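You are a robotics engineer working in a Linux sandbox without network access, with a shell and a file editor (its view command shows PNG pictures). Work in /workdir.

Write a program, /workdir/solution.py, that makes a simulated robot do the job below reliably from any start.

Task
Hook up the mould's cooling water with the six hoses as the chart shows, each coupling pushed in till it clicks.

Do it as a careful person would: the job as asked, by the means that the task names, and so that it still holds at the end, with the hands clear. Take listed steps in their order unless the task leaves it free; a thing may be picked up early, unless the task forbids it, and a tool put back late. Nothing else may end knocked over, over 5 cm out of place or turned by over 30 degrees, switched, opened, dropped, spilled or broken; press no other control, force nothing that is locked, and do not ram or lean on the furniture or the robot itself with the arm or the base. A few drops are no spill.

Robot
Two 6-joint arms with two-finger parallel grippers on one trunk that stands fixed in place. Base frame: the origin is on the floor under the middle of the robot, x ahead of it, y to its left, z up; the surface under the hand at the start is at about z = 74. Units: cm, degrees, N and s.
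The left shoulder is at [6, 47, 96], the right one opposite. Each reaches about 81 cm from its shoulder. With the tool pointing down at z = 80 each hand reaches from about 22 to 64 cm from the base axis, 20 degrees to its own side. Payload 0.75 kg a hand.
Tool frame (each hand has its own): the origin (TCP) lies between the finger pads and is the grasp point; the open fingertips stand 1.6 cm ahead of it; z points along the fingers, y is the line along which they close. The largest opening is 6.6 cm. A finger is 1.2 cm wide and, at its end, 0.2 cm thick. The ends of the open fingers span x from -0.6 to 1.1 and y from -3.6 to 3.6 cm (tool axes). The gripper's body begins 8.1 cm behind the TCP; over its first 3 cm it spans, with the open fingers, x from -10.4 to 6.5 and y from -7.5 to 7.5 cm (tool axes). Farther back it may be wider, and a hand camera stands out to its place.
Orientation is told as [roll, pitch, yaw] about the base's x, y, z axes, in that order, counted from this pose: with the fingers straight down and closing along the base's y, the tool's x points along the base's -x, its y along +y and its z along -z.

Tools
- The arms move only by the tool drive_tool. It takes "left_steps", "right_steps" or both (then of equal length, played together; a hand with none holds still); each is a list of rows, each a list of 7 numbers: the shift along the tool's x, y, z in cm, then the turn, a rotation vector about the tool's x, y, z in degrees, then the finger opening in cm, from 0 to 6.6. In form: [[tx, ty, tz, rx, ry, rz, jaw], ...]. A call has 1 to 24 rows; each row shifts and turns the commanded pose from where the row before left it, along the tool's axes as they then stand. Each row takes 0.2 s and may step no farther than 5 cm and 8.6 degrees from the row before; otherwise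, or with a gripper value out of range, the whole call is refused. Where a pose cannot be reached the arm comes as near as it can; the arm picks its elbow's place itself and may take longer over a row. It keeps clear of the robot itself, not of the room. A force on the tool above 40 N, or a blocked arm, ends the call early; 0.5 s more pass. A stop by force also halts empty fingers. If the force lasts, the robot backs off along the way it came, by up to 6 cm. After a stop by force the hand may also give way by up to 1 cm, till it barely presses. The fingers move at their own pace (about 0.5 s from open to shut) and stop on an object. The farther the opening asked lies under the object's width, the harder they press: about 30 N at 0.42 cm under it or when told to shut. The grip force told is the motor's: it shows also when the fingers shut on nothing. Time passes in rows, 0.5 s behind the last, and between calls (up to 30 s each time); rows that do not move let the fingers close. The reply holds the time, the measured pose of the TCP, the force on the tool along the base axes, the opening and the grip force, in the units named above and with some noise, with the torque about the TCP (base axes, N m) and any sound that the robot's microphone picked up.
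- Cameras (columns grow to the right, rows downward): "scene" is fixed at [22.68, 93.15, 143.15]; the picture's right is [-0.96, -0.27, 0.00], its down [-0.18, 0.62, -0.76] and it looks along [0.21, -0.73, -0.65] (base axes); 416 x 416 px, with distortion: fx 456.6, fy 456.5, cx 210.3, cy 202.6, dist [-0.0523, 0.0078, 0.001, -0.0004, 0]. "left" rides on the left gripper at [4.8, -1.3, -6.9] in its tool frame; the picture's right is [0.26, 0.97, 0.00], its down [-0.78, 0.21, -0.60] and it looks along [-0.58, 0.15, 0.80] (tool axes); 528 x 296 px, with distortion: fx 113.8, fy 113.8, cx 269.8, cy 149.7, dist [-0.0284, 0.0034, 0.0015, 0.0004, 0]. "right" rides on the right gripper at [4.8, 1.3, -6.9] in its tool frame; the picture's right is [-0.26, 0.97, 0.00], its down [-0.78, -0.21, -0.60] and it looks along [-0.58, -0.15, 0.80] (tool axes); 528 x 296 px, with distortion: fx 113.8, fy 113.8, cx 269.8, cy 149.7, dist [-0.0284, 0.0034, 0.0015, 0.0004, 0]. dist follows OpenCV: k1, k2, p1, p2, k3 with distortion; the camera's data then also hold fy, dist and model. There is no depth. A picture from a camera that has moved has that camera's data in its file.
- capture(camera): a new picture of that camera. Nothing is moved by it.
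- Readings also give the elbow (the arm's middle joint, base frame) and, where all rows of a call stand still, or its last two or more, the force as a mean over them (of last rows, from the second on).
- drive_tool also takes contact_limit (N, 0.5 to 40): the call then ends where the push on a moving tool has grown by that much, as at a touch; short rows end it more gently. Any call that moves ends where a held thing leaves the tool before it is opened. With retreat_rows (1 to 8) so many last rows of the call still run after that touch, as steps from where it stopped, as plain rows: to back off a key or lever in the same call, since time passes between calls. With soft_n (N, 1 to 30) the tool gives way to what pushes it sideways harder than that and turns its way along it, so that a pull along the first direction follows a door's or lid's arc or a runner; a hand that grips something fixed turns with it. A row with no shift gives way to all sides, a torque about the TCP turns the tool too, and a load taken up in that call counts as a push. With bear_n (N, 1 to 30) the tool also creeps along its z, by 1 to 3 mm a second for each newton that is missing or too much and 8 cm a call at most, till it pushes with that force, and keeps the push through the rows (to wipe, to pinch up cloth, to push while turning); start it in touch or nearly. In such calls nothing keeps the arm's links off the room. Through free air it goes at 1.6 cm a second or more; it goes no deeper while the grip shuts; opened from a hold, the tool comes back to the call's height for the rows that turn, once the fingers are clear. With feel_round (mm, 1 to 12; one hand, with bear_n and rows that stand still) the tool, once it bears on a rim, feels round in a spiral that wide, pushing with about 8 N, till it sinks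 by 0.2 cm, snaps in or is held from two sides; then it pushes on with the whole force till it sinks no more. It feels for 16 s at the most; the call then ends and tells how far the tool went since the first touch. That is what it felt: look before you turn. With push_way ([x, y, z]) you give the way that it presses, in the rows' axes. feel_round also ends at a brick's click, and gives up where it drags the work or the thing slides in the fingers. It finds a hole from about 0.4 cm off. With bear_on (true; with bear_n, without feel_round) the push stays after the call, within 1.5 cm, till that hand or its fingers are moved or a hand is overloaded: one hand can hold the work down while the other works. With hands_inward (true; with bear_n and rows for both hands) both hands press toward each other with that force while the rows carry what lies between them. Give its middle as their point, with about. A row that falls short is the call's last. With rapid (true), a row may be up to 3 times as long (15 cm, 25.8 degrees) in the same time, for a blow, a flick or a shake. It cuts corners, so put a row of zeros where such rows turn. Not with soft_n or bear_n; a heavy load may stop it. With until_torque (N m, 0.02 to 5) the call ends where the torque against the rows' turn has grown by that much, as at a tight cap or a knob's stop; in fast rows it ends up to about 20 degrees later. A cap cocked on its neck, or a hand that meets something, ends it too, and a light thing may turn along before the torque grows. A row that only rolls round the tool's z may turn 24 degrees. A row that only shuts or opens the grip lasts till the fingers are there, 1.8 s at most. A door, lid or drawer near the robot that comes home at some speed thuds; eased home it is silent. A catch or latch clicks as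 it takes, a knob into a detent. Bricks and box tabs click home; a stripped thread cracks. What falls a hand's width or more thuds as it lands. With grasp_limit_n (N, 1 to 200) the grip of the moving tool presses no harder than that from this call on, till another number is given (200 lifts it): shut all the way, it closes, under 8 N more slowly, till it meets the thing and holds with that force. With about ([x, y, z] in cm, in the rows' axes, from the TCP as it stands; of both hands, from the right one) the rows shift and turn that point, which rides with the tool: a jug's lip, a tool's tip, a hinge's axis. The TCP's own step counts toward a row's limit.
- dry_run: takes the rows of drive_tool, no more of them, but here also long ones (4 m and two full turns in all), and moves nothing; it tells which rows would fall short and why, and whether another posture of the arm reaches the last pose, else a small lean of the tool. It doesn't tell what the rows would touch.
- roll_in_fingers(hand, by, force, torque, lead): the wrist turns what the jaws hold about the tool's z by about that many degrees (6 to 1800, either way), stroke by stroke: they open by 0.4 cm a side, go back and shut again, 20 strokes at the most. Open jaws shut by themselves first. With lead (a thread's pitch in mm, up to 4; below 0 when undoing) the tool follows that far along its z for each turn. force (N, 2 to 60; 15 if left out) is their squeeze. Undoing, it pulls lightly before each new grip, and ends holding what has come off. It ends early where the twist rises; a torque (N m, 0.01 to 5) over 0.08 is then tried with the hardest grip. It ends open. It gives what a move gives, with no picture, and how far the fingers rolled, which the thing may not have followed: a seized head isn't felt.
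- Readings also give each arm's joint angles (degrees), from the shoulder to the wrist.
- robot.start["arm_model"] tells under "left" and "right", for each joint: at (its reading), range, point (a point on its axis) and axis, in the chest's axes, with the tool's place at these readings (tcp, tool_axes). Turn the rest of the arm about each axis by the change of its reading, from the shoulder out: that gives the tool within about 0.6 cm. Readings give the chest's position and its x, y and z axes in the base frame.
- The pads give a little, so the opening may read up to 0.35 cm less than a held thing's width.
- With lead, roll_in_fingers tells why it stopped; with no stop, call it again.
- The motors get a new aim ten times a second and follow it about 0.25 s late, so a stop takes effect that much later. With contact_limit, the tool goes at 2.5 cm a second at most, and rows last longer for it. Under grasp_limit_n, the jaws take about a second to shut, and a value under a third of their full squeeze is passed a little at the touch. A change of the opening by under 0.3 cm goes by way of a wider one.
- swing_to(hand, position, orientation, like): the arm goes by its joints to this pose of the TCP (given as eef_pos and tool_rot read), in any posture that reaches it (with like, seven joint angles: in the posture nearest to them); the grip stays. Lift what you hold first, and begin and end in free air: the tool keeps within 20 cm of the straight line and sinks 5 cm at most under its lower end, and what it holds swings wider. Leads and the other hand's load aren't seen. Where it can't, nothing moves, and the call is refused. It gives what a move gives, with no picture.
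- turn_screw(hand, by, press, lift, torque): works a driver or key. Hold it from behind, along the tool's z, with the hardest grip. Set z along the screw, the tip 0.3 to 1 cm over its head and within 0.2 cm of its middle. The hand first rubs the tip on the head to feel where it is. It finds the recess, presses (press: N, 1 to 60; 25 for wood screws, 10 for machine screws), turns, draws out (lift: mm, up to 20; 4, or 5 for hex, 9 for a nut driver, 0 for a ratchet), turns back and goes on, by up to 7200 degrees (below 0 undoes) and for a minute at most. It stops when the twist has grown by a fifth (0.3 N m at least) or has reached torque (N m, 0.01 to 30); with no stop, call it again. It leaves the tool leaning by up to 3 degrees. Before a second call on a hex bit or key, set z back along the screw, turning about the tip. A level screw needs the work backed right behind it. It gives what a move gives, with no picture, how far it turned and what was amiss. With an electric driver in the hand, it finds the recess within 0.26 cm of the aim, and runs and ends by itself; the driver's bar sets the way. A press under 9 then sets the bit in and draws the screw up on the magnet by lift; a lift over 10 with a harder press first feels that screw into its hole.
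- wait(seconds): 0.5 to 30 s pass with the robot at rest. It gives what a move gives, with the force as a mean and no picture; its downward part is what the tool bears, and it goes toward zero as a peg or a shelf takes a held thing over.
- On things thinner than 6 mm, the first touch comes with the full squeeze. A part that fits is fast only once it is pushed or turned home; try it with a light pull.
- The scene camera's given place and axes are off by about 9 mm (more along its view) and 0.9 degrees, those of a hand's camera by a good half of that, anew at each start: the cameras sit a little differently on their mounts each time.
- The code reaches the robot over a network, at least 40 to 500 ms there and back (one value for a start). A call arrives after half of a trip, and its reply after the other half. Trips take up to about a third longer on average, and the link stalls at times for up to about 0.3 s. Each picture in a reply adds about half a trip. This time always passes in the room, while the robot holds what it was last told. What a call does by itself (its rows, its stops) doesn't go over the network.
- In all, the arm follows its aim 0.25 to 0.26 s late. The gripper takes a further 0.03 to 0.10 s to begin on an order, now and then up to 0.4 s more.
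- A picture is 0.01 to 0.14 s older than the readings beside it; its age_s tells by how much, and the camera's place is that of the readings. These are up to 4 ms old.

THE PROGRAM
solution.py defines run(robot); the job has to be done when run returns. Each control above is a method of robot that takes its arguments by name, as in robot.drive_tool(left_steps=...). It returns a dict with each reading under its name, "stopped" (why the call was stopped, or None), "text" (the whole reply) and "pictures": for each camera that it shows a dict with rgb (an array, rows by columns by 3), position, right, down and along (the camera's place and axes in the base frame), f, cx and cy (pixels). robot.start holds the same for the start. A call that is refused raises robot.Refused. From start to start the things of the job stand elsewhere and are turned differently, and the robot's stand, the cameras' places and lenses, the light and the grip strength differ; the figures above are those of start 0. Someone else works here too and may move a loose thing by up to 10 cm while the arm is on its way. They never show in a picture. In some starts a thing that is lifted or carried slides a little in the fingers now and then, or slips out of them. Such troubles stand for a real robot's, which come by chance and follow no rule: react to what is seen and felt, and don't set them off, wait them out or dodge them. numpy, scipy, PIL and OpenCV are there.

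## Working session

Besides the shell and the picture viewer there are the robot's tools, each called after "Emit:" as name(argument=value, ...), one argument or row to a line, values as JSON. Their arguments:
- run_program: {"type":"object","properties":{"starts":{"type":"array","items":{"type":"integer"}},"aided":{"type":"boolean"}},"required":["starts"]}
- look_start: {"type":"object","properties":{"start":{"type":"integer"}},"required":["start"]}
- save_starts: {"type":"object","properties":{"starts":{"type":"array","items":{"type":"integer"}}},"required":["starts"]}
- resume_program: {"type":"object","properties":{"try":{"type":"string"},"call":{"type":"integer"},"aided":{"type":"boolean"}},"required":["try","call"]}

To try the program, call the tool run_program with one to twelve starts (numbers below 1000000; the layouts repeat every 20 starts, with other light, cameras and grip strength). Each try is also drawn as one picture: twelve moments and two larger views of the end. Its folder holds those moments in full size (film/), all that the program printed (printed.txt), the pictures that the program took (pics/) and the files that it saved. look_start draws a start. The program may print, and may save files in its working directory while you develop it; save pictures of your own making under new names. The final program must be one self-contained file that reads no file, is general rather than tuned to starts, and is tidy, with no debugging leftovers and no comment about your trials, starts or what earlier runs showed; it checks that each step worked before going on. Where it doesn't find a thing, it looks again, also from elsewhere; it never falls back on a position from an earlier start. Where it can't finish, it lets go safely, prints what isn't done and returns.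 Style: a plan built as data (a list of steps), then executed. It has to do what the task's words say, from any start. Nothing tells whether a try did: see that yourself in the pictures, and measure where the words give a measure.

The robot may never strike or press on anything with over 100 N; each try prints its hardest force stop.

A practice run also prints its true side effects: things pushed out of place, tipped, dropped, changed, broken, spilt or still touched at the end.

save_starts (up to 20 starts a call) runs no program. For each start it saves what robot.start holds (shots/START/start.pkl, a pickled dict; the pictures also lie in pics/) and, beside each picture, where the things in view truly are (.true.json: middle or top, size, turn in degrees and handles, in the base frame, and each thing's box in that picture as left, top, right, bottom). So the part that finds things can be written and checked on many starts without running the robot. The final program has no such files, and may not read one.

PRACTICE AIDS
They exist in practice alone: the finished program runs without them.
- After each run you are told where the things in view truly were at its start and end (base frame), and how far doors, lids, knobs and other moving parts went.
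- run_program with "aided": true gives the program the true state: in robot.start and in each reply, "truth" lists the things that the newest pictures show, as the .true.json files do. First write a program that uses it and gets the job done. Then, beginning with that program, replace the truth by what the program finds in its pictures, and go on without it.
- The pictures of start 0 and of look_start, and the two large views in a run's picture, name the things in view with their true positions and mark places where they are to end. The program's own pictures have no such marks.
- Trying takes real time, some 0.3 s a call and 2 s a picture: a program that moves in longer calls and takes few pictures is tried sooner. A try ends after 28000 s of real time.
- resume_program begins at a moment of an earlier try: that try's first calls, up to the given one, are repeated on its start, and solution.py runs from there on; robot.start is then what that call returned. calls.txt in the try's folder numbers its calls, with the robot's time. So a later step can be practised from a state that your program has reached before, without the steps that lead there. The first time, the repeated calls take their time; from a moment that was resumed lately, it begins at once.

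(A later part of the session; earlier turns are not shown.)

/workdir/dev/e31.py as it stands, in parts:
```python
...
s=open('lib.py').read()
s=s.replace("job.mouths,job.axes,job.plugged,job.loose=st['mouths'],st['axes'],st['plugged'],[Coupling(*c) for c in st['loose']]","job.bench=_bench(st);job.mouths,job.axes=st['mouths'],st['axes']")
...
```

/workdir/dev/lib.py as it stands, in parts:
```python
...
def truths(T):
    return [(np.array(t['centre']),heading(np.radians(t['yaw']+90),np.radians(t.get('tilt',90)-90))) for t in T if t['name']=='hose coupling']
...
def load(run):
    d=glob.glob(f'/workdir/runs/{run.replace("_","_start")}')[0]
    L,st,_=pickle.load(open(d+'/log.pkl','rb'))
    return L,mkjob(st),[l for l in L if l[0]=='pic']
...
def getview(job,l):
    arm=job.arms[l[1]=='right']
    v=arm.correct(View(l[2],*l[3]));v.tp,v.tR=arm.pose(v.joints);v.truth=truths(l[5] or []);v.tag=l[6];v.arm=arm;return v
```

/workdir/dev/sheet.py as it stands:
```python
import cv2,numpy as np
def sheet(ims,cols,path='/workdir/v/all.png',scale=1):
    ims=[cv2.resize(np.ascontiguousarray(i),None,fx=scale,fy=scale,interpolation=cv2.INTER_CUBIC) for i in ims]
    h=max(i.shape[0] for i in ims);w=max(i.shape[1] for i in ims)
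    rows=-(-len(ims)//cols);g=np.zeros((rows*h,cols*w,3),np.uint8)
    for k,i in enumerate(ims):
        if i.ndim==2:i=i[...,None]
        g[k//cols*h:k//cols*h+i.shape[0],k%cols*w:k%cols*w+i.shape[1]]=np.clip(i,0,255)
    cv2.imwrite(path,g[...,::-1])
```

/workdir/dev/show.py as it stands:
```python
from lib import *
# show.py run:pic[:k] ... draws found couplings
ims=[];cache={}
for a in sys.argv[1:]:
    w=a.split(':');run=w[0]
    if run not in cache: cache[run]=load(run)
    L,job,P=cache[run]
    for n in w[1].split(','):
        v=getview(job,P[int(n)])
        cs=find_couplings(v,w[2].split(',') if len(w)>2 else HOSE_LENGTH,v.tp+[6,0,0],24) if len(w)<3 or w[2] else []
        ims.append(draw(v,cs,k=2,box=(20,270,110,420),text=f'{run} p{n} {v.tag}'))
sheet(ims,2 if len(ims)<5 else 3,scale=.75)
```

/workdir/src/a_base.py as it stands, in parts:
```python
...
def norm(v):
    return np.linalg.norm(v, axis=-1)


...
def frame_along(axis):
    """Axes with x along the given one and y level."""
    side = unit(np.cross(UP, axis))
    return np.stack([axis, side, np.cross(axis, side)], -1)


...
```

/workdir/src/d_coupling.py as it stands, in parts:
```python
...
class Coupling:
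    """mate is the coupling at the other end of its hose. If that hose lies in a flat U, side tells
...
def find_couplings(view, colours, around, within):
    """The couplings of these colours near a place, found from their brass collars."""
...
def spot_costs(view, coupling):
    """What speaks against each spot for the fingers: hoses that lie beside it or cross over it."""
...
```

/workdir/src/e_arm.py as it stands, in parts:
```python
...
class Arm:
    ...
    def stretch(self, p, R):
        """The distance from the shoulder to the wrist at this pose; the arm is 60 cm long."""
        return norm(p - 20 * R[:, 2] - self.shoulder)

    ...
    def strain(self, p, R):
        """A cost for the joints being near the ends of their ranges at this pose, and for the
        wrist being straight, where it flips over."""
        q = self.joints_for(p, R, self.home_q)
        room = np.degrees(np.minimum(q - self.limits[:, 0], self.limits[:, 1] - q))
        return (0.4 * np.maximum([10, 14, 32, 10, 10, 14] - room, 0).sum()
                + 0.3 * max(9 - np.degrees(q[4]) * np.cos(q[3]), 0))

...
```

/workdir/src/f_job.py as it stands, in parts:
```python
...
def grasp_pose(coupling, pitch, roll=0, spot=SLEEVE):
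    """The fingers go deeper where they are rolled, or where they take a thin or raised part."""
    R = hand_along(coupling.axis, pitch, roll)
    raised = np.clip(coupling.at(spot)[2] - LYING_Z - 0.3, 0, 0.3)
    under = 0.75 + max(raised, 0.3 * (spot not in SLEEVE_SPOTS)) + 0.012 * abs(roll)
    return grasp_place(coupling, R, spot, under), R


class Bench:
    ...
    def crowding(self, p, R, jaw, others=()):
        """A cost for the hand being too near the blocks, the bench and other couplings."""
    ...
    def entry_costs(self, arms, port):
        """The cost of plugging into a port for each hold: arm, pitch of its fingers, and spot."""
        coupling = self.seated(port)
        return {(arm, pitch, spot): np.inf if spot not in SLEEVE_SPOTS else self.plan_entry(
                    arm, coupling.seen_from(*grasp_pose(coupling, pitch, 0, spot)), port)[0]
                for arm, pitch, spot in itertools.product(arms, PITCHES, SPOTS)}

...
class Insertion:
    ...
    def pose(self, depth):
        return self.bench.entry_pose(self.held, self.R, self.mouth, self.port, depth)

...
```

Emit:
run_program(
  starts=[99,73,62,56,69,57,44,40,47,51],
  aided=true,
)

```text
start 99: the program ran to its end; ended at 977 s after 552 calls; force stops 0; side effects: none; picture: runs/023_start99/film.png
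truly, at the start (base frame, cm): black hose middle [42.8, 31.9, 74.6]; hose coupling middle [52.3, 33.3, 74.9], turned -104.0 degrees; hose coupling middle [50.6, 26.3, 74.9], turned -104.0 degrees; red hose middle [30.9, 2.5, 74.6]; hose coupling middle [40.6, 6.1, 74.9], turned -90.0 degrees; hose coupling middle [40.6, -1.1, 74.9], turned -90.0 degrees; blue hose middle [34.5, -10.6, 74.6]; hose coupling middle [46.6, -7.6, 74.9], turned -93.0 degrees; hose coupling middle [46.3, -14.8, 74.9], turned -93.0 degrees; blue hose middle [33.2, -19.7, 77.1]; hose coupling middle [44.7, -18.5, 75.0], turned 111.0 degrees; hose coupling middle [44.9, -20.3, 75.4], turned 18.0 degrees; red hose middle [24.5, -25.5, 74.6]; hose coupling middle [34.1, -21.6, 74.9], turned -89.0 degrees; hose coupling middle [34.3, -29.1, 74.9], turned -90.0 degrees; black hose middle [32.5, -47.7, 74.6]
truly, at the end (base frame, cm): black hose middle [40.8, 8.9, 77.7]; hose coupling middle [48.6, 14.7, 78.1], turned -79.0 degrees; hose coupling middle [50.2, 6.7, 78.2], turned -80.0 degrees; red hose middle [42.0, -6.0, 77.5]; hose coupling middle [51.9, -1.9, 78.2], turned -81.0 degrees; hose coupling middle [51.4, -8.8, 78.2], turned -88.0 degrees; blue hose middle [39.7, -6.1, 77.1]; hose coupling middle [51.1, 2.1, 78.2], turned -78.0 degrees; hose coupling middle [51.4, -12.9, 78.2], turned -91.0 degrees; blue hose middle [41.4, -23.4, 77.6]; hose coupling middle [54.4, -30.5, 78.2], turned 66.0 degrees; hose coupling middle [51.4, -17.1, 78.2], turned 90.0 degrees; red hose middle [41.7, -24.7, 76.0]; hose coupling middle [51.4, -21.3, 78.2], turned -90.0 degrees; hose coupling middle [51.2, -29.1, 74.9], turned -94.0 degrees; black hose middle [42.7, -34.5, 77.7]
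Not connected: OUT 2

start 73: the program ran to its end; ended at 782 s after 447 calls; force stops 0; side effects: none; picture: runs/023_start73/film.png
truly, at the start (base frame, cm): black hose middle [45.1, 42.0, 74.6]; hose coupling middle [51.9, 48.7, 74.9], turned -68.0 degrees; hose coupling middle [54.7, 42.0, 74.9], turned -68.0 degrees; red hose middle [30.4, 23.7, 74.6]; hose coupling middle [40.1, 27.3, 74.9], turned -90.0 degrees; hose coupling middle [40.1, 20.1, 74.9], turned -89.0 degrees; blue hose middle [26.4, 5.9, 74.6]; hose coupling middle [38.5, 8.9, 74.9], turned -93.0 degrees; hose coupling middle [38.2, 1.7, 74.9], turned -93.0 degrees; blue hose middle [25.9, -9.0, 74.6]; hose coupling middle [36.9, -3.2, 74.9], turned -79.0 degrees; hose coupling middle [38.3, -10.2, 74.9], turned -79.0 degrees; red hose middle [29.0, -22.8, 74.6]; hose coupling middle [38.6, -19.1, 74.9], turned -89.0 degrees; hose coupling middle [38.8, -26.1, 74.9], turned -88.0 degrees; black hose middle [33.3, -36.2, 74.6]
truly, at the end (base frame, cm): black hose middle [42.7, 24.1, 77.7]; hose coupling middle [50.0, 30.6, 78.1], turned -73.0 degrees; hose coupling middle [52.4, 22.8, 78.2], turned -74.0 degrees; red hose middle [43.8, 10.4, 77.2]; hose coupling middle [54.9, 14.4, 78.1], turned -76.0 degrees; hose coupling middle [51.4, 6.3, 78.2], turned -89.0 degrees; blue hose middle [41.2, 9.9, 76.8]; hose coupling middle [53.7, 18.3, 78.1], turned -73.0 degrees; hose coupling middle [51.4, 2.2, 78.2], turned -91.0 degrees; blue hose middle [40.6, -8.2, 76.6]; hose coupling middle [51.4, -2.1, 78.1], turned -89.0 degrees; hose coupling middle [52.9, -15.6, 78.1], turned -111.0 degrees; red hose middle [41.6, -9.5, 75.9]; hose coupling middle [51.4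, -6.3, 78.1], turned -90.0 degrees; hose coupling middle [51.1, -13.9, 74.9], turned -94.0 degrees; black hose middle [41.8, -20.2, 77.7]
Not connected: OUT 2

start 62: the program ran to its end; ended at 933 s after 563 calls; force stops 0; side effects: none; picture: runs/023_start62/film.png
truly, at the start (base frame, cm): black hose middle [35.3, 23.3, 74.6]; hose coupling middle [44.8, 24.1, 74.9], turned -108.0 degrees; hose coupling middle [42.6, 17.2, 74.9], turned -108.0 degrees; red hose middle [34.9, 3.0, 74.6]; hose coupling middle [41.7, 10.6, 74.9], turned -62.0 degrees; hose coupling middle [45.1, 4.3, 74.9], turned -62.0 degrees; blue hose middle [31.9, -10.8, 74.6]; hose coupling middle [43.3, -5.7, 74.9], turned -83.0 degrees; hose coupling middle [44.2, -12.9, 74.9], turned -83.0 degrees; blue hose middle [42.2, -16.1, 76.4]; hose coupling middle [53.7, -19.9, 74.9], turned -125.0 degrees; hose coupling middle [49.6, -25.7, 74.9], turned -125.0 degrees; red hose middle [30.3, -27.7, 74.6]; hose coupling middle [38.6, -21.7, 74.9], turned -75.0 degrees; hose coupling middle [40.5, -28.7, 74.9], turned -75.0 degrees; black hose middle [41.4, -39.0, 74.6]
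truly, at the end (base frame, cm): black hose middle [48.0, 8.3, 77.8]; hose coupling middle [55.0, 15.1, 78.2], turned -71.0 degrees; hose coupling middle [57.6, 7.3, 78.3], turned -72.0 degrees; red hose middle [46.3, -5.2, 75.8]; hose coupling middle [55.0, 1.2, 74.9], turned -74.0 degrees; hose coupling middle [56.3, -8.7, 78.1], turned -89.0 degrees; blue hose middle [45.8, -24.9, 77.0]; hose coupling middle [56.4, -17.1, 78.2], turned -89.0 degrees; hose coupling middle [58.0, -33.4, 78.2], turned -104.0 degrees; blue hose middle [46.3, -5.1, 78.3]; hose coupling middle [59.1, 2.9, 78.1], turned -72.0 degrees; hose coupling middle [56.3, -12.8, 78.1], turned -93.0 degrees; red hose middle [48.2, -25.3, 77.4]; hose coupling middle [56.4, -21.3, 78.2], turned -91.0 degrees; hose coupling middle [59.0, -29.3, 78.2], turned -101.0 degrees; black hose middle [47.4, -39.8, 77.7]
Not connected: OUT 1

start 56: the program ran to its end; ended at 1066 s after 604 calls; force stops 0; side effects: none; picture: runs/023_start56/film.png
truly, at the start (base frame, cm): black hose middle [52.6, 35.6, 74.6]; hose coupling middle [62.1, 34.2, 74.9], turned -120.0 degrees; hose coupling middle [58.5, 28.0, 74.9], turned -120.0 degrees; red hose middle [33.1, 4.8, 74.6]; hose coupling middle [42.2, 9.0, 74.9], turned -85.0 degrees; hose coupling middle [42.9, 3.8, 74.9], turned -75.0 degrees; blue hose middle [32.3, -15.1, 75.2]; hose coupling middle [43.5, -12.3, 75.2], turned 117.0 degrees; hose coupling middle [43.7, -15.2, 75.0], turned 77.0 degrees; blue hose middle [41.6, -20.8, 74.6]; hose coupling middle [53.7, -17.6, 74.9], turned -92.0 degrees; hose coupling middle [53.4, -24.8, 74.9], turned -92.0 degrees; red hose middle [31.7, -30.5, 74.6]; hose coupling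 middle [41.8, -28.6, 74.9], turned -100.0 degrees; hose coupling middle [40.5, -35.7, 74.9], turned -100.0 degrees; black hose middle [35.7, -51.5, 74.6]
truly, at the end (base frame, cm): black hose middle [44.7, 11.7, 77.7]; hose coupling middle [52.8, 17.2, 78.1], turned -81.0 degrees; hose coupling middle [54.1, 9.2, 78.3], turned -82.0 degrees; red hose middle [46.4, -5.0, 77.6]; hose coupling middle [55.5, 0.4, 78.2], turned -81.0 degrees; hose coupling middle [56.4, -8.7, 78.2], turned -90.0 degrees; blue hose middle [43.1, -9.9, 75.8]; hose coupling middle [52.1, -0.2, 74.9], turned -62.0 degrees; hose coupling middle [56.4, -12.9, 78.2], turned -89.0 degrees; blue hose middle [45.9, -24.3, 77.0]; hose coupling middle [56.4, -17.1, 78.2], turned -89.0 degrees; hose coupling middle [58.0, -33.4, 78.2], turned -116.0 degrees; red hose middle [48.8, -25.0, 77.2]; hose coupling middle [56.4, -21.2, 78.2], turned -92.0 degrees; hose coupling middle [59.8, -29.7, 78.1], turned -113.0 degrees; black hose middle [46.2, -37.2, 77.6]
Not connected: IN 1

start 69: the program ran to its end; ended at 741 s after 449 calls; force stops 0; side effects: none; picture: runs/023_start69/film.png
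truly, at the start (base frame, cm): black hose middle [36.8, 38.9, 74.6]; hose coupling middle [46.1, 41.2, 74.9], turned -98.0 degrees; hose coupling middle [45.1, 34.0, 74.9], turned -98.0 degrees; red hose middle [38.4, 26.6, 74.6]; hose coupling middle [48.6, 27.8, 74.9], turned -104.0 degrees; hose coupling middle [46.9, 20.8, 74.9], turned -104.0 degrees; blue hose middle [37.3, 15.6, 74.6]; hose coupling middle [49.6, 13.6, 74.9], turned -116.0 degrees; hose coupling middle [46.4, 7.1, 74.9], turned -116.0 degrees; blue hose middle [34.3, -6.0, 74.6]; hose coupling middle [45.9, -1.2, 74.9], turned -84.0 degrees; hose coupling middle [46.6, -8.4, 74.9], turned -84.0 degrees; red hose middle [34.0, -18.5, 74.6]; hose coupling middle [43.7, -14.8, 74.9], turned -90.0 degrees; hose coupling middle [43.7, -22.0, 74.9], turned -90.0 degrees; black hose middle [31.4, -32.7, 74.6]
truly, at the end (base frame, cm): black hose middle [46.1, 29.0, 77.7]; hose coupling middle [54.5, 34.1, 78.2], turned -84.0 degrees; hose coupling middle [55.4, 25.9, 78.2], turned -84.0 degrees; red hose middle [46.7, 14.0, 77.7]; hose coupling middle [56.3, 17.2, 78.2], turned -86.0 degrees; hose coupling middle [56.4, 11.3, 78.2], turned -89.0 degrees; blue hose middle [44.5, 13.6, 76.8]; hose coupling middle [55.8, 21.3, 78.2], turned -83.0 degrees; hose coupling middle [56.4, 7.1, 78.1], turned -91.0 degrees; blue hose middle [43.5, -5.4, 77.0]; hose coupling middle [56.4, 2.8, 78.1], turned -88.0 degrees; hose coupling middle [53.0, -14.4, 78.2], turned -86.0 degrees; red hose middle [45.0, -5.2, 77.6]; hose coupling middle [56.4, -1.4, 78.2], turned -88.0 degrees; hose coupling middle [52.5, -10.3, 78.2], turned -85.0 degrees; black hose middle [45.5, -24.3, 77.7]
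All six hoses are connected.

start 57: the program ran to its end; ended at 890 s after 493 calls; force stops 0; side effects: none; picture: runs/023_start57/film.png
truly, at the start (base frame, cm): black hose middle [31.1, 25.7, 74.6]; hose coupling middle [37.0, 33.3, 74.9], turned -60.0 degrees; hose coupling middle [40.6, 27.0, 74.9], turned -60.0 degrees; red hose middle [30.3, 11.5, 75.1]; hose coupling middle [38.6, 16.7, 75.0], turned -78.0 degrees; hose coupling middle [39.9, 13.4, 74.9], turned -60.0 degrees; blue hose middle [26.3, 6.9, 74.8]; hose coupling middle [38.1, 4.6, 75.0], turned -117.0 degrees; hose coupling middle [36.6, 0.4, 74.9], turned -106.0 degrees; blue hose middle [30.7, -15.5, 74.6]; hose coupling middle [39.2, -6.4, 74.9], turned -60.0 degrees; hose coupling middle [42.8, -12.6, 74.9], turned -60.0 degrees; red hose middle [40.6, -26.4, 75.2]; hose coupling middle [49.8, -22.2, 74.9], turned -87.0 degrees; hose coupling middle [50.3, -29.4, 75.0], turned -85.0 degrees; black hose middle [26.1, -29.2, 74.6]
truly, at the end (base frame, cm): black hose middle [40.2, 15.9, 77.7]; hose coupling middle [47.2, 22.7, 78.2], turned -71.0 degrees; hose coupling middle [49.9, 15.0, 78.2], turned -71.0 degrees; red hose middle [41.4, 4.5, 76.7]; hose coupling middle [51.4, 1.3, 78.2], turned 90.0 degrees; hose coupling middle [50.6, 8.7, 74.9], turned 95.0 degrees; blue hose middle [39.8, 2.8, 77.0]; hose coupling middle [51.4, 10.7, 78.2], turned -71.0 degrees; hose coupling middle [51.4, -2.9, 78.1], turned -90.0 degrees; blue hose middle [41.9, -15.9, 76.9]; hose coupling middle [51.4, -7.2, 78.1], turned -87.0 degrees; hose coupling middle [55.2, -22.6, 78.1], turned -94.0 degrees; red hose middle [44.1, -15.9, 78.3]; hose coupling middle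 [51.4, -11.3, 78.2], turned -90.0 degrees; hose coupling middle [55.4, -18.5, 78.1], turned -91.0 degrees; black hose middle [45.9, -30.9, 77.7]
Not connected: OUT 1

start 44: the program ran to its end; ended at 646 s after 423 calls; force stops 0; side effects: none; picture: runs/023_start44/film.png
truly, at the start (base frame, cm): black hose middle [35.5, 23.4, 74.6]; hose coupling middle [42.7, 29.7, 74.9], turned -71.0 degrees; hose coupling middle [45.1, 23.0, 74.9], turned -70.0 degrees; red hose middle [41.6, 13.1, 74.6]; hose coupling middle [51.5, 15.8, 74.9], turned -96.0 degrees; hose coupling middle [50.8, 8.6, 74.9], turned -95.0 degrees; blue hose middle [31.9, 5.3, 74.6]; hose coupling middle [44.2, 3.0, 74.9], turned -117.0 degrees; hose coupling middle [40.9, -3.4, 74.9], turned -117.0 degrees; blue hose middle [34.0, -18.3, 74.6]; hose coupling middle [44.8, -12.0, 74.9], turned -77.0 degrees; hose coupling middle [46.4, -19.0, 74.9], turned -76.0 degrees; red hose middle [35.5, -32.2, 74.6]; hose coupling middle [43.9, -26.3, 74.9], turned -76.0 degrees; hose coupling middle [45.7, -33.3, 74.9], turned -76.0 degrees; black hose middle [34.9, -47.2, 74.6]
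truly, at the end (base frame, cm): black hose middle [46.6, 16.8, 77.7]; hose coupling middle [55.7, 20.3, 78.1], turned -93.0 degrees; hose coupling middle [55.2, 12.2, 78.2], turned -94.0 degrees; red hose middle [43.6, 1.0, 77.5]; hose coupling middle [54.7, 3.4, 78.1], turned -94.0 degrees; hose coupling middle [51.3, -3.6, 78.3], turned -90.0 degrees; blue hose middle [41.7, 0.9, 76.9]; hose coupling middle [54.9, 7.5, 78.1], turned -91.0 degrees; hose coupling middle [51.4, -7.8, 78.2], turned -92.0 degrees; blue hose middle [38.9, -18.5, 77.1]; hose coupling middle [51.4, -12.1, 78.2], turned -89.0 degrees; red hose middle [40.9, -18.4, 77.7]; hose coupling middle [51.4, -16.2, 78.2], turned -91.0 degrees; hose coupling middle [49.7, -22.0, 78.2], turned -90.0 degrees; black hose middle [40.8, -35.0, 77.7]; hose coupling middle [49.7, -39.0, 78.2], turned -90.0 degrees
All six hoses are connected.

start 40: the program ran to its end; ended at 673 s after 448 calls; force stops 0; side effects: none; picture: runs/023_start40/film.png
truly, at the start (base frame, cm): black hose middle [46.5, 57.3, 74.6]; hose coupling middle [56.1, 57.3, 74.9], turned -112.0 degrees; hose coupling middle [53.4, 50.6, 74.9], turned -112.0 degrees; red hose middle [34.3, 38.8, 74.6]; hose coupling middle [44.6, 39.0, 74.9], turned -109.0 degrees; hose coupling middle [42.2, 32.2, 74.9], turned -109.0 degrees; blue hose middle [33.0, 19.2, 74.6]; hose coupling middle [45.4, 17.9, 74.9], turned -113.0 degrees; hose coupling middle [42.7, 11.3, 74.9], turned -113.0 degrees; blue hose middle [26.4, 3.1, 74.6]; hose coupling middle [38.8, 4.0, 74.9], turned -103.0 degrees; hose coupling middle [37.3, -3.0, 74.9], turned -102.0 degrees; red hose middle [29.7, -9.9, 74.6]; hose coupling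 middle [39.8, -8.4, 74.9], turned -102.0 degrees; hose coupling middle [38.4, -15.4, 74.9], turned -102.0 degrees; black hose middle [33.9, -29.4, 74.6]
truly, at the end (base frame, cm): black hose middle [47.1, 37.5, 77.8]; hose coupling middle [56.5, 40.2, 78.2], turned -99.0 degrees; hose coupling middle [55.2, 32.1, 78.2], turned -99.0 degrees; red hose middle [43.2, 21.1, 77.5]; hose coupling middle [54.0, 23.4, 78.2], turned -98.0 degrees; hose coupling middle [51.4, 16.3, 78.2], turned -90.0 degrees; blue hose middle [41.6, 21.2, 77.0]; hose coupling middle [54.6, 27.4, 78.2], turned -96.0 degrees; hose coupling middle [51.4, 12.2, 78.2], turned -92.0 degrees; blue hose middle [40.5, 1.2, 76.6]; hose coupling middle [51.4, 7.9, 78.2], turned -89.0 degrees; hose coupling middle [52.3, -7.7, 78.0], turned -115.0 degrees; red hose middle [43.9, 0.5, 76.9]; hose coupling middle [51.3, 3.8, 78.2], turned -93.0 degrees; hose coupling middle [54.7, -4.3, 78.1], turned -112.0 degrees; black hose middle [41.0, -11.6, 77.7]
All six hoses are connected.

start 47: the program ran to its end; ended at 817 s after 401 calls; force stops 0; side effects: none; picture: runs/023_start47/film.png
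truly, at the start (base frame, cm): black hose middle [52.1, 35.0, 74.6]; hose coupling middle [59.5, 41.1, 74.9], turned -73.0 degrees; hose coupling middle [61.7, 34.2, 74.9], turned -72.0 degrees; red hose middle [37.1, 14.5, 74.6]; hose coupling middle [47.3, 16.0, 74.9], turned -102.0 degrees; hose coupling middle [45.8, 9.0, 74.9], turned -102.0 degrees; blue hose middle [32.1, -0.4, 74.6]; hose coupling middle [44.6, -0.2, 74.9], turned -106.0 degrees; hose coupling middle [42.6, -7.1, 74.9], turned -106.0 degrees; blue hose middle [34.4, -18.7, 74.6]; hose coupling middle [46.4, -15.3, 74.9], turned -91.0 degrees; hose coupling middle [46.3, -22.5, 74.9], turned -91.0 degrees; red hose middle [27.8, -30.1, 74.6]; hose coupling middle [36.2, -24.2, 74.9], turned -76.0 degrees; hose coupling middle [38.0, -31.2, 74.9], turned -76.0 degrees; black hose middle [34.7, -44.1, 74.6]
truly, at the end (base frame, cm): black hose middle [44.3, 16.9, 77.7]; hose coupling middle [53.4, 20.3, 78.1], turned -95.0 degrees; hose coupling middle [52.8, 12.2, 78.2], turned -96.0 degrees; red hose middle [44.8, -1.3, 77.5]; hose coupling middle [52.0, 3.4, 78.2], turned -94.0 degrees; hose coupling middle [56.3, -3.8, 78.2], turned -88.0 degrees; blue hose middle [43.0, -1.0, 76.8]; hose coupling middle [52.3, 7.5, 78.2], turned -92.0 degrees; hose coupling middle [56.4, -7.8, 78.1], turned -91.0 degrees; blue hose middle [42.9, -18.0, 77.0]; hose coupling middle [56.4, -12.1, 78.2], turned -90.0 degrees; hose coupling middle [52.2, -26.7, 78.2], turned -94.0 degrees; red hose middle [45.0, -18.1, 77.4]; hose coupling middle [56.4, -16.3, 78.2], turned -90.0 degrees; hose coupling middle [52.4, -22.6, 78.2], turned -92.0 degrees; black hose middle [43.1, -35.2, 77.7]
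All six hoses are connected.

start 51: the program ran to its end; ended at 633 s after 416 calls; force stops 0; side effects: none; picture: runs/023_start51/film.png
truly, at the start (base frame, cm): black hose middle [50.8, 39.5, 74.6]; hose coupling middle [60.3, 39.8, 74.9], turned -110.0 degrees; hose coupling middle [57.8, 33.0, 74.9], turned -110.0 degrees; red hose middle [34.3, 26.6, 74.6]; hose coupling middle [44.1, 29.6, 74.9], turned -94.0 degrees; hose coupling middle [43.7, 22.4, 74.9], turned -94.0 degrees; blue hose middle [32.6, 5.5, 74.6]; hose coupling middle [44.9, 3.0, 74.9], turned -118.0 degrees; hose coupling middle [41.5, -3.3, 74.9], turned -118.0 degrees; blue hose middle [39.8, -6.9, 75.6]; hose coupling middle [51.1, -2.6, 74.9], turned -86.0 degrees; hose coupling middle [51.9, -9.9, 75.0], turned -84.0 degrees; red hose middle [38.5, -22.4, 74.6]; hose coupling middle [48.8, -23.0, 74.9], turned -113.0 degrees; hose coupling middle [45.9, -29.6, 74.9], turned -113.0 degrees; black hose middle [29.0, -44.8, 74.6]
truly, at the end (base frame, cm): black hose middle [45.3, 24.3, 77.7]; hose coupling middle [54.8, 26.5, 78.2], turned -101.0 degrees; hose coupling middle [53.1, 18.5, 78.2], turned -102.0 degrees; red hose middle [44.6, 4.9, 77.6]; hose coupling middle [51.3, 9.8, 78.2], turned -100.0 degrees; hose coupling middle [56.4, 1.4, 78.2], turned -92.0 degrees; blue hose middle [43.0, 5.1, 76.9]; hose coupling middle [52.1, 13.8, 78.2], turned -98.0 degrees; hose coupling middle [56.4, -2.8, 78.1], turned -92.0 degrees; blue hose middle [45.7, -16.8, 78.9]; hose coupling middle [56.4, -7.2, 78.1], turned -87.0 degrees; hose coupling middle [57.3, -24.8, 78.2], turned -80.0 degrees; red hose middle [46.9, -16.8, 77.6]; hose coupling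 middle [56.4, -11.4, 78.2], turned -88.0 degrees; hose coupling middle [56.4, -20.7, 78.2], turned -79.0 degrees; black hose middle [50.7, -35.3, 77.6]
All six hoses are connected.
```

```bash
cd /workdir/dev; python3 sum.py 023_99 023_73 023_62 023_56 023_57 023_69 023_44 023_40 023_47 023_51 | grep -E "##|FAIL|EXC|RG|X|E[0-9]" | sed 's/EMPTY.*//' | cut -c1-170
```

```text
## 023_99
290 c165 p44 L1 >8 r NO-hover(p45) FAIL
301 c170 p46 L1 >8 r k12.8 p25 s-7.00 NO-near(p48) FAIL
316 c177 p49 L1 >8 r k12.6 p20 s-7.00 NO-near(p51) FAIL
330 c184 p52 L1 >8 r NO-hover(p53) FAIL
495 c274 p72 L1 >4 r k0.7 p15 r12 t ASTRAY FAIL
533 c291 p76 L1 >4 r k0.0 p15 t ASTRAY FAIL
566 c307 p80 L1 >4 r k0.0 p15 t ASTRAY FAIL
697 c383 p95 L2 >1 l k0.1 p15 t8 h15 h14 P27@1.2 RG1.08 P19@1.2!
919 c527 p123 L1 >8 r NO-hover(p124) FAIL
930 c532 p125 L1 >8 r NO-hover(p126) FAIL
941 c537 p127 L1 >8 r NO-hover(p128) FAIL
952 c542 p129 L1 >8 r NO-hover(p130) FAIL 
## 023_73
388 c227 p49 L3 >8 r k11.8 p25 s-7.00 w0.57 FAIL
422 c245 p55 L3 >8 r k15.5 p30 r-6 s-7.00 NO-near(p57) FAIL
441 c256 p60 L3 >8 r k15.2 p35 s-7.00 NO-near(p62) FAIL
461 c267 p65 L3 >8 r k15.6 p35 s-7.00 NO-near(p67) FAIL
692 c401 p94 L3 >8 r k15.1 p30 r-6 s-7.00 NO-near(p96) FAIL
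711 c412 p99 L3 >8 r k14.8 p30 r-6 s-7.00 NO-near(p101) FAIL
730 c423 p104 L3 >8 r k15.3 p30 r-12 s-7.00 NO-near(p106) FAIL
749 c434 p109 L3 >8 r k15.1 p30 r-6 s-7.00 NO-near(p111) FAIL 
## 023_62
137 c77 p25 L1 >2 l k5.9 p20 r-28 h17 E2.08 h18 P25@1.5!
232 c135 p35 L1 >3 r k9.4 p25 r6 s-7.00 w0.80 FAIL Xc147<['heard: thud']>
257 c149 p39 L1 >3 r k11.1 p30 r6 s-7.00 w0.78 FAIL
282 c163 p43 L1 >3 r k9.5 p30 r6 s-7.00 w0.80 FAIL
307 c177 p47 L1 >3 r k10.1 p30 r6 s-7.00 w0.82 FAIL Xc189<['heard: thud']>
819 c501 p121 L1 >3 r k9.5 p30 r6 s-7.00 w0.80 FAIL Xc514<['heard: thud']>
846 c516 p125 L1 >3 r k10.2 p30 r6 s-7.00 down[-0.14, 0.49, 0.19] w0.80 FAIL
870 c530 p129 L1 >3 r k10.9 p25 r6 s-7.00 down[0.06, 0.33, 0.29] w0.79 FAIL
895 c544 p133 L1 >3 r k11.0 p30 r6 s-7.00 w0.80 FAIL 
## 023_56
622 c354 p80 L2 >10 r k1.7 p15 down[0.1, -0.08, 0.35] Xc362<['heard: thud']> t8 h15 h15 P23@1.2!
934 c542 p121 L6 >2 r NO-hover(p122) FAIL
968 c559 p128 L6 >2 r NO-hover(p129) FAIL
1003 c576 p135 L6 >2 r NO-hover(p136) FAIL
1038 c593 p142 L6 >2 r NO-hover(p143) FAIL 
## 023_57
288 c147 p35 L3 >3 l k29.0 p25 r6 s-1.20 FAIL
305 c156 p39 L3 >3 l k27.7 p20 r6 FAIL
322 c165 p43 L3 >3 l k29.9 p20 r-6 FAIL
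338 c174 p47 L3 >3 l k29.8 p25 r6 FAIL
807 c454 p109 L3 >3 l k29.1 p20 r6 s-7.00 FAIL
823 c463 p113 L3 >3 l k28.8 p25 r6 s-1.20 FAIL
839 c472 p117 L3 >3 l k28.8 p25 r6 s-1.20 FAIL
855 c481 p121 L3 >3 l k27.8 p25 r6 s-1.20 FAIL 
## 023_69
370 c222 p49 L2 >3 l k0.0 p15 t ASTRAY FAIL
404 c239 p53 L1 >3 l k0.0 p15 t ASTRAY FAIL
435 c254 p57 L1 >3 l k0.0 p15 t ASTRAY FAIL
## 023_44
## 023_40
285 c195 p41 L2 >7 r k0.9 p25 t ASTRAY FAIL
315 c211 p45 L1 >7 r k0.9 p25 t ASTRAY FAIL
345 c227 p49 L1 >7 r k0.9 p25 t ASTRAY FAIL
416 c271 p58 L1 >8 r k11.8 p25 s-7.00 down[0.07, 0.05, 0.77] w1.56 h4?0.15 FAIL
440 c285 p62 L1 >8 r k12.5 p30 s-7.00 down[0.11, 0.27, 1.06] w0.00 FAIL
## 023_47
## 023_51
215 c130 p30 L1 >4 l k1.6 p35 h33 E2.32 h33 P14@-0.3 h33 E2.25 h33 P25@1.4!
```

```bash
cd /workdir/dev; cat > drag.py <<'E'
from lib import *
import re
# drag.py run port : free end (before mouth, aside) during the plugging of the first end
def drag(run,ports,verbose=True):
    L,job,P=load(run);b=job.bench;port=None;n=0;res=[]
    for l in L:
        if l[0]=='note' and l[1].startswith('==='):
            if port is not None and rows: res.append((port,r0,r1,rows))
            w=l[1].split();port=int(w[2]) if w[1]=='plug' and int(w[2]) in ports else None;rows=[];r0=r1=None;on=False
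        if l[0]=='state' and port is not None:
            other={0:1,1:0,2:5,5:2,3:4,4:3,7:8,8:7,6:9,9:6,10:11,11:10}[port]
            if other in l[2]['plugged']: port=None
        if l[0]=='move' and port is not None:
            arm=job.arms[l[1]=='right'];p,R=arm.pose(l[4]);roll=np.degrees(np.arcsin(R[2,1]))
            T=truths(l[5].get('truth') or [])
            if l[6]=='grip' and r0 is None: r0=roll;old=[t[0] for t in T];continue
            if l[6]=='press': r1=roll
            if r0 is None or not T: continue
            F=frame_along(b.axes[port])*[1,np.sign(port-other),1]
            if norm(p-b.mouths[port])<11 and p[2]<82: on=True
            if not on: continue
            new=[t for t in T if min(norm(np.array(old)-t[0]))>1.5 and norm(t[0]-b.mouths[port])<22]
            if len(new)<2: continue
            h=min(new,key=lambda t:norm(t[0]-(b.mouths[port]-4*b.axes[port])));f=min((t for t in new if t is not h),key=lambda t:norm(t[0]-h[0]-F@[-1,7,-3]))
            rows.append((l[6][0],((h[0]-b.mouths[port])@F),(f[0]-b.mouths[port])@F))
    for port,r0,r1,rows in res:
        if r1 is None: continue
        z=rows[-1][1];s=f'{run} {port} roll {r0:.0f}>{r1:.0f}';last=None
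        for k,h,f in rows if verbose else rows[:1]+rows[-1:]:
            cur=np.r_[h[:2]-z[:2],f[:2]-z[:2]]
            if last is None or norm(cur-last)>.7: s+=' %s(%.1f %.1f|%.1f %.1f)'%(k,*cur);last=cur
        print(s)
if __name__=='__main__':
    for run in sys.argv[2:]: drag(run,[int(x) for x in sys.argv[1].split(',')],len(sys.argv)<9)
E
python3 drag.py 3,4,7,8 023_99 023_73 023_57 023_62 023_40 022_36;  python3 drag.py 3,4,7,8 023_{56,69,44,47,51} 022_{45,54,32,21,42,48}
```

```text
023_99 7 roll -0>-0 m(-5.5 -0.3|-5.0 2.3) m(-4.2 -0.4|-4.6 3.9) m(-3.1 0.0|-3.9 5.2) m(-2.5 0.1|-3.6 5.5) m(-1.9 0.0|-3.2 5.9) m(-1.4 0.0|-2.8 6.3) m(-1.0 0.0|-2.3 6.7) p(-0.5 0.0|-1.9 7.1) p(-0.2 0.0|-0.1 7.8)
023_99 4 roll -0>0 m(-5.8 0.0|-5.3 3.2) m(-4.0 0.6|-5.0 5.2) m(-3.0 -0.0|-4.2 6.5) m(-2.5 -0.0|-3.6 7.0) m(-2.1 -0.1|-2.6 7.6) m(-1.5 -0.1|-2.2 7.7) m(-1.0 -0.0|-1.7 7.9) p(-0.2 -0.0|-1.3 8.0)
023_73 4 roll 0>-4 m(-6.1 -1.4|-5.5 2.5) m(-4.0 -1.6|-4.0 4.2) m(-3.0 -0.2|-3.1 5.0) m(-2.4 -0.0|-2.5 5.6) m(-1.4 -0.0|-1.6 6.2) m(-1.0 -0.0|-1.1 6.5) p(-0.5 -0.0|-0.6 6.7)
023_73 7 roll 0>4 m(-5.7 -0.5|-5.2 2.7) m(-4.2 -1.1|-4.5 4.1) m(-3.2 -0.2|-4.0 4.7) m(-2.6 -0.1|-3.7 5.1) m(-2.0 -0.1|-3.3 5.5) m(-1.6 -0.1|-2.8 6.0) m(-1.0 0.0|-0.9 7.3) p(-0.1 0.0|-0.6 7.5)
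023_57 4 roll -0>-12 m(-5.6 -0.8|-5.3 1.9) m(-4.4 -1.0|-5.0 3.3) m(-3.2 -0.2|-4.6 5.0) m(-2.6 -0.1|-4.1 5.8) m(-2.2 0.0|-3.7 6.3) m(-1.9 -0.1|-2.1 6.9) m(-1.1 0.0|-1.6 7.1) p(-0.6 0.0|-1.1 7.3)
023_57 7 roll -0>-0 m(-5.0 -1.2|-4.9 4.0) m(-3.9 -1.5|-4.2 4.9) m(-3.2 0.1|-3.4 5.9) m(-2.4 -0.2|-2.8 6.4) m(-1.5 0.1|-2.0 7.1) m(-1.0 -0.0|-1.6 7.4) p(-0.5 -0.0|-1.1 7.7)
023_62 4 roll 6>0 m(-6.1 0.0|-5.8 3.6) m(-4.1 0.4|-4.5 6.2) m(-3.1 0.0|-3.7 6.7) m(-2.5 0.0|-3.2 7.0) m(-1.8 0.0|-2.6 7.2) m(-1.0 0.0|-1.8 7.4) p(-0.6 0.0|-1.1 7.5) p(0.0 0.0|-0.7 7.8)
023_62 7 roll 0>-0 m(-5.9 -0.3|-5.6 3.8) m(-4.0 -0.3|-4.3 5.6) m(-3.0 -0.0|-3.4 6.4) m(-2.4 -0.0|-2.8 6.8) m(-1.7 -0.0|-2.2 7.2) m(-1.4 -0.0|-1.5 7.5) p(-0.7 -0.0|-1.0 7.7) p(0.0 0.0|-0.7 7.8)
023_40 4 roll 0>0 m(-5.5 -1.5|-5.2 2.9) m(-4.1 -1.4|-4.0 4.3) m(-3.2 0.1|-3.2 5.1) m(-2.6 0.0|-2.6 5.7) m(-2.1 0.0|-2.1 6.0) m(-1.4 0.0|-1.6 6.3) p(-0.7 0.0|-1.0 6.6) p(-0.1 0.0|-0.5 6.8)
023_40 7 roll -0>28 m(-5.9 -0.6|-5.4 1.6) m(-4.0 -0.8|-4.8 4.5) m(-3.0 -0.1|-4.1 5.6) m(-2.4 -0.1|-3.8 6.1) m(-2.1 -0.1|-3.3 6.5) m(-1.3 -0.0|-2.4 7.0) p(-0.7 -0.1|-1.9 7.2) p(-0.3 -0.1|-1.4 7.5) p(0.0 0.0|-0.8 7.7)
022_36 4 roll 28>1 m(2.5 -1.0|3.4 1.5) m(4.0 -0.4|3.6 2.6) m(5.3 -1.6|5.2 3.8) m(6.2 -1.8|5.7 4.4) m(6.8 -1.7|6.1 4.7) p(7.6 -1.7|6.4 4.8) p(7.7 -1.8|7.2 4.7) p(5.9 -1.0|6.7 4.0) m(1.4 -0.4|2.8 3.3) m(-0.4 0.3|0.7 3.5)
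022_36 4 roll -0>6 m(-6.0 1.0|-6.1 5.4) m(-4.3 1.1|-5.4 7.2) m(-3.1 -0.0|-4.0 7.9) m(-2.4 -0.0|-3.2 8.2) m(-1.8 -0.0|-2.7 8.3) m(-1.0 -0.0|-2.3 8.4) p(0.0 -0.1|-2.3 8.3)
022_36 7 roll 0>-0 m(-6.2 -0.8|-6.9 7.5) m(-3.9 -1.4|-5.2 7.7) m(-2.9 0.1|-3.5 8.3) m(-1.9 0.0|-2.7 8.5) m(-1.5 0.1|-2.0 8.7) p(-0.7 0.0|-1.3 8.8) p(-0.2 0.0|-0.8 8.6)
023_56 4 roll 0>4 m(-5.9 0.8|-7.1 9.5) m(0.0 0.0|-2.6 10.0)
023_56 7 roll 6>-0 m(-5.5 -0.4|-5.2 3.7) m(0.0 0.0|-0.5 7.6)
023_69 8 roll 0>-0 m(-5.4 0.8|-5.2 5.5) m(0.0 0.0|-1.2 8.5)
023_69 3 roll -0>0 m(-6.2 0.3|-5.6 3.7) m(0.0 0.0|-2.2 8.0)
023_44 4 roll -0>-28 m(-4.4 -3.3|-4.3 2.1) m(0.0 0.0|-0.5 7.0)
023_44 7 roll 1>-8 m(-5.9 -0.7|-5.6 3.6) m(0.0 0.0|-3.1 7.5)
023_47 3 roll -0>-8 m(-6.0 0.5|-5.3 5.2) m(0.0 0.0|-0.8 8.1)
023_47 8 roll 0>-0 m(-5.4 0.8|-5.1 4.6) m(0.0 0.0|-0.9 8.0)
023_51 3 roll 0>-0 m(-6.1 0.7|-5.9 5.6) m(0.0 0.0|-1.2 8.6)
023_51 7 roll 0>4 m(-5.2 -0.8|-5.5 6.5) m(0.0 0.0|-1.7 7.8)
022_45 4 roll -0>-6 m(-5.7 -1.1|-5.3 4.4) m(0.0 0.0|-1.1 7.4)
022_45 7 roll 0>-0 m(-5.3 -0.8|-4.9 3.5) m(0.0 0.0|-0.5 7.1)
022_54 8 roll 0>-6 m(-5.3 0.7|-4.8 4.0) m(0.0 0.0|-0.5 7.4)
022_54 3 roll -0>-6 m(-5.8 1.0|-5.6 5.9) m(0.0 0.0|-0.9 8.3)
022_32 3 roll -0>-12 m(-6.2 0.2|-5.8 5.1) m(0.0 0.0|-0.6 8.0)
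022_32 7 roll 1>-0 m(-5.7 -1.3|-5.5 4.7) m(0.0 0.0|-1.4 7.4)
022_21 7 roll 0>6 m(-5.1 -0.6|-5.5 6.3) m(0.0 0.0|-0.6 8.0)
022_21 3 roll -0>-0 m(-5.6 0.5|-5.7 5.8) m(0.0 0.0|-1.2 8.3)
022_42 4 roll 6>-0 m(-6.0 1.5|-6.9 9.5) m(0.0 0.0|-1.7 9.7)
022_42 7 roll -0>-0 m(-6.3 -1.3|-7.1 7.0) m(0.0 0.0|-0.9 8.5)
022_48 8 roll 0>-0 m(-5.5 0.9|-6.5 9.4) m(0.0 0.0|-1.6 9.7)
022_48 4 roll -0>-18 m(-5.5 2.0|-5.5 -4.2) m(0.0 0.0|-1.4 5.1)
```

```bash
cd /workdir/dev; python3 sum.py 023_56 | head -5 | cut -c1-120; grep -E "doubt|choices" ../runs/023_start56/notes.txt | awk '{p=substr($3,2)+0; if(p>=22&&p<=29)print}' | sed 's/  */ /g' | cut -c1-330; python3 show.py 023_56:23,24,25:blue 023_62:35,36:red 023_69:52:red
```

```text
## 023_56
46 c24 p10 L1 >P l k0.0 p15
82 c40 p14 L2 >T r k3.1 p10 s-2.65 down[0.02, 0.5, 0.8] w0.81
106 c53 p17 L1 >T r k1.4 p15
131 c66 p20 L1 >T r k1.1 p15
155 c79 p23 doubt [d(44.44 14.19 74.61 y-7 r-2 f0.86), d(41.28 -29.09 74.81 y-13 r-2 f0.80)] [[ 83.56 4528.43] [4528.43 83.56]] [[ 0. 1.75] [-1.48 -0.2 ]]
155 c79 p23 doubt [u(47.96 -7.50 77.59 y-4 r-1 f0.56), u(49.27 -5.07 74.42 y40 r-5 f0.63), u(51.84 -18.70 75.78 y2 r1 f0.56)] [[ 4.52 3.51 164.69] [ 3.51 4.1 227.47] [164.69 227.47 67.95]] [[-3. 3.94 1.31] [-3.82 -3.48 -5.45] [-1.71 -1.61 4.33]]
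155 c79 p23 choices [u(47.96 -7.50 77.59 y-4 r-1 f0.56), u(49.27 -5.07 74.42 y40 r-5 f0.63), u(51.84 -18.70 75.78 y2 r1 f0.56), u(53.13 -25.53 74.77 y-2 r0 f0.61)] u(49.27 -5.07 74.42 y40 r-5 f0.63) u(47.96 -7.50 77.59 y-4 r-1 f0.56) 0
180 c92 p26 doubt [d(44.51 14.24 74.53 y-7 r-0 f0.83), d(41.17 -28.92 75.04 y-13 r-2 f0.79)] [[ 83.56 4503.85] [4503.85 83.56]] [[ 0. 1.72] [-1.48 -0.3 ]]
180 c92 p26 doubt [u(49.49 -4.75 74.49 y39 r-5 f0.62), u(48.29 -7.14 77.44 y-3 r-2 f0.55), u(51.98 -18.71 75.67 y2 r-1 f0.65)] [[ 4.04 3.32 242.5 ] [ 3.32 4.43 237.64] [242.5 237.64 62.77]] [[ 3.09 -3.8 -5.39] [ 3.89 3.51 1.7 ] [-1.66 -1.66 4.24]]
180 c92 p26 choices [u(49.49 -4.75 74.49 y39 r-5 f0.62), u(48.29 -7.14 77.44 y-3 r-2 f0.55), u(51.98 -18.71 75.67 y2 r-1 f0.65), u(53.13 -25.53 74.77 y-2 r0 f0.61)] u(49.49 -4.75 74.49 y39 r-5 f0.62) u(48.29 -7.14 77.44 y-3 r-2 f0.55) 0
204 c105 p29 doubt [d(44.44 14.14 74.63 y-8 r0 f0.83), d(41.29 -29.12 74.78 y-12 r-2 f0.82)] [[ 83.56 4513.3 ] [4513.3 83.56]] [[ 0. 1.65] [-1.54 -0.2 ]]
204 c105 p29 doubt [u(49.19 -5.17 74.50 y40 r-5 f0.65), u(47.93 -7.56 77.52 y-4 r-2 f0.51), u(51.87 -18.70 75.73 y3 r2 f0.54)] [[ 4.06 3.54 206.4 ] [ 3.54 4.61 178.51] [206.4 178.51 65.2 ]] [[-3.47 -3.82 -5.59] [ 3.9 3.47 1.38] [-1.64 -1.64 4.29]]
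204 c105 p29 choices [u(49.19 -5.17 74.50 y40 r-5 f0.65), u(47.93 -7.56 77.52 y-4 r-2 f0.51), u(51.87 -18.70 75.73 y3 r2 f0.54), u(53.13 -25.53 74.77 y-2 r0 f0.61)] u(49.19 -5.17 74.50 y40 r-5 f0.65) u(47.93 -7.56 77.52 y-4 r-2 f0.51) 0
```

View /workdir/v/all.png

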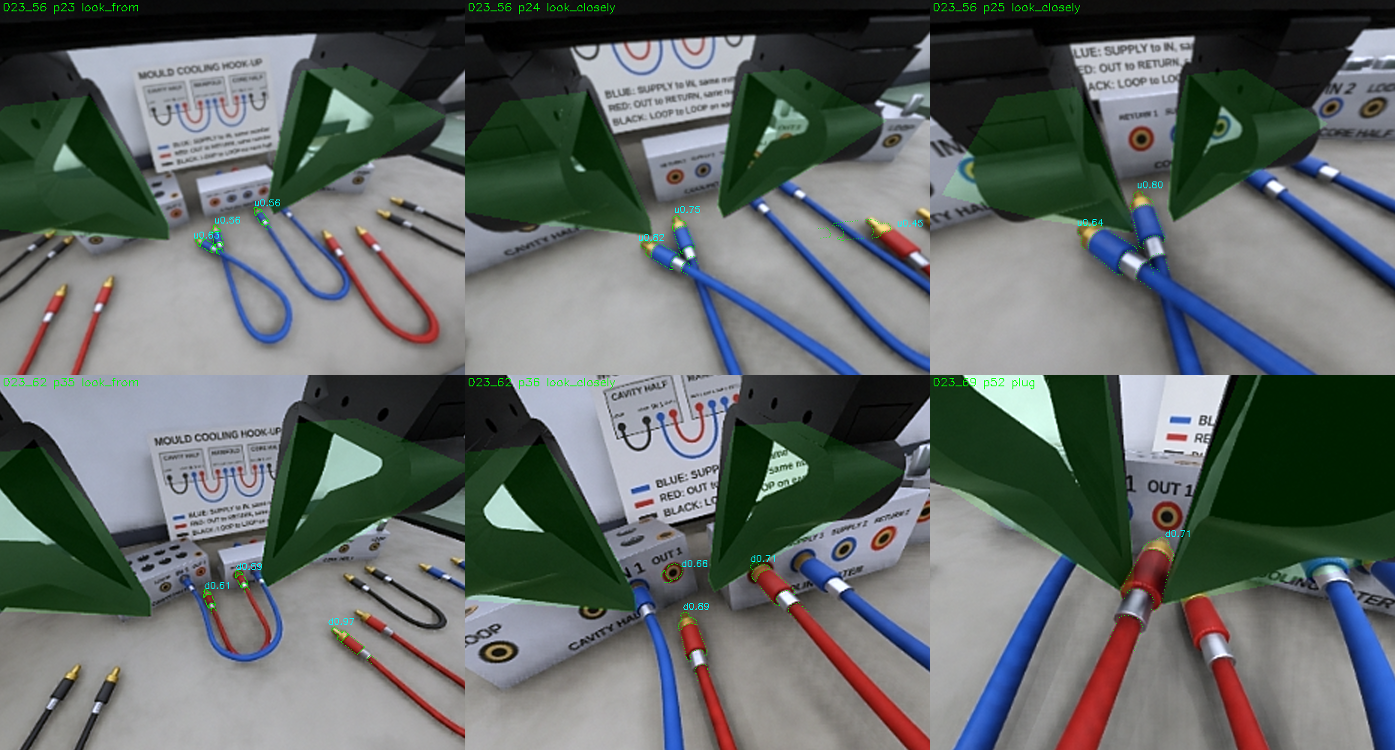

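```bash
cd /workdir/dev; python3 - <<'E'
from lib import *
L,job,P=load('023_62');b=job.bench;b.plugged={2,4,5};b.loose=[]
v=getview(job,P[36]);c=[c for c in find_couplings(v,['red'],v.tp+[2,0,0],5) if c.centre[2]<76.5][0];print(c,b.mouths[2:6])
sp=spot_costs(v,c);print({k:round(float(x),1) for k,x in sp.items()})
h=b.entry_costs(job.arms,3);print([(k[0].side[0],k[1],k[2],round(float(h[k]),1)) for k in sorted(h,key=h.get)[:6]])
for dy in(0,-2.3):
  c2=Coupling('red',c.centre+[0,dy,0],c.axis)
  for arm in job.arms:
    for pitch in(25,35):
      print(dy,arm.side,pitch,' '.join('r%d:s%.1f c%.1f j%.1f |'%(r,arm.stretch(*grasp_pose(c2,pitch,r,-1.2)),b.crowding(*grasp_pose(c2,pitch,r,-1.2),2.5),arm.strain(*grasp_pose(c2,pitch,r,-1.2))) for r in(-12,0,12,20)))
E
```

```text
d(55.82 -1.18 75.05 y6 r-3 f0.89) [[ 60.71   3.24  78.2 ]
 [ 62.06  -0.74  78.2 ]
 [ 58.09  -8.9   78.2 ]
 [ 58.11 -13.1   78.2 ]]
{-0.7: 0.0, -1.2: 1.1, 0.1: 1.5, -2.65: 1.5, 2.2: 3.0, -4.0: 2.5, -5.5: 3.2, -7.0: 4.0}
[('r', 35, -1.2, 6.7), ('r', 35, -0.7, 10.6), ('l', 20, -1.2, 14.6), ('l', 25, -1.2, 14.9), ('l', 30, -1.2, 15.3), ('l', 35, -1.2, 15.7)]
0 left 25 r-12:s60.7 c22.0 j9.1 | r0:s64.0 c19.9 j18.1 | r12:s67.3 c11.4 j18.4 | r20:s69.5 c5.1 j18.4 |
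0 left 35 r-12:s59.1 c20.6 j5.3 | r0:s62.2 c21.3 j18.4 | r12:s65.3 c13.4 j18.4 | r20:s67.4 c7.7 j18.4 |
0 right 25 r-12:s63.6 c22.0 j15.9 | r0:s60.9 c19.9 j13.8 | r12:s58.3 c11.4 j3.5 | r20:s56.6 c5.1 j1.8 |
0 right 35 r-12:s61.1 c20.6 j5.4 | r0:s58.6 c21.3 j4.4 | r12:s56.0 c13.4 j1.5 | r20:s54.4 c7.7 j0.4 |
-2.3 left 25 r-12:s62.4 c8.8 j14.9 | r0:s65.8 c0.0 j18.4 | r12:s69.1 c6.9 j18.4 | r20:s71.4 c14.5 j18.4 |
-2.3 left 35 r-12:s60.9 c10.4 j6.6 | r0:s64.1 c2.6 j17.6 | r12:s67.2 c9.2 j18.4 | r20:s69.3 c16.9 j18.4 |
-2.3 right 25 r-12:s61.9 c8.8 j18.5 | r0:s59.3 c0.0 j4.9 | r12:s56.7 c6.9 j1.6 | r20:s55.1 c14.5 j0.3 |
-2.3 right 35 r-12:s59.3 c10.4 j5.6 | r0:s56.9 c2.6 j2.3 | r12:s54.4 c9.2 j0.1 | r20:s52.8 c16.9 j0.0 |
```

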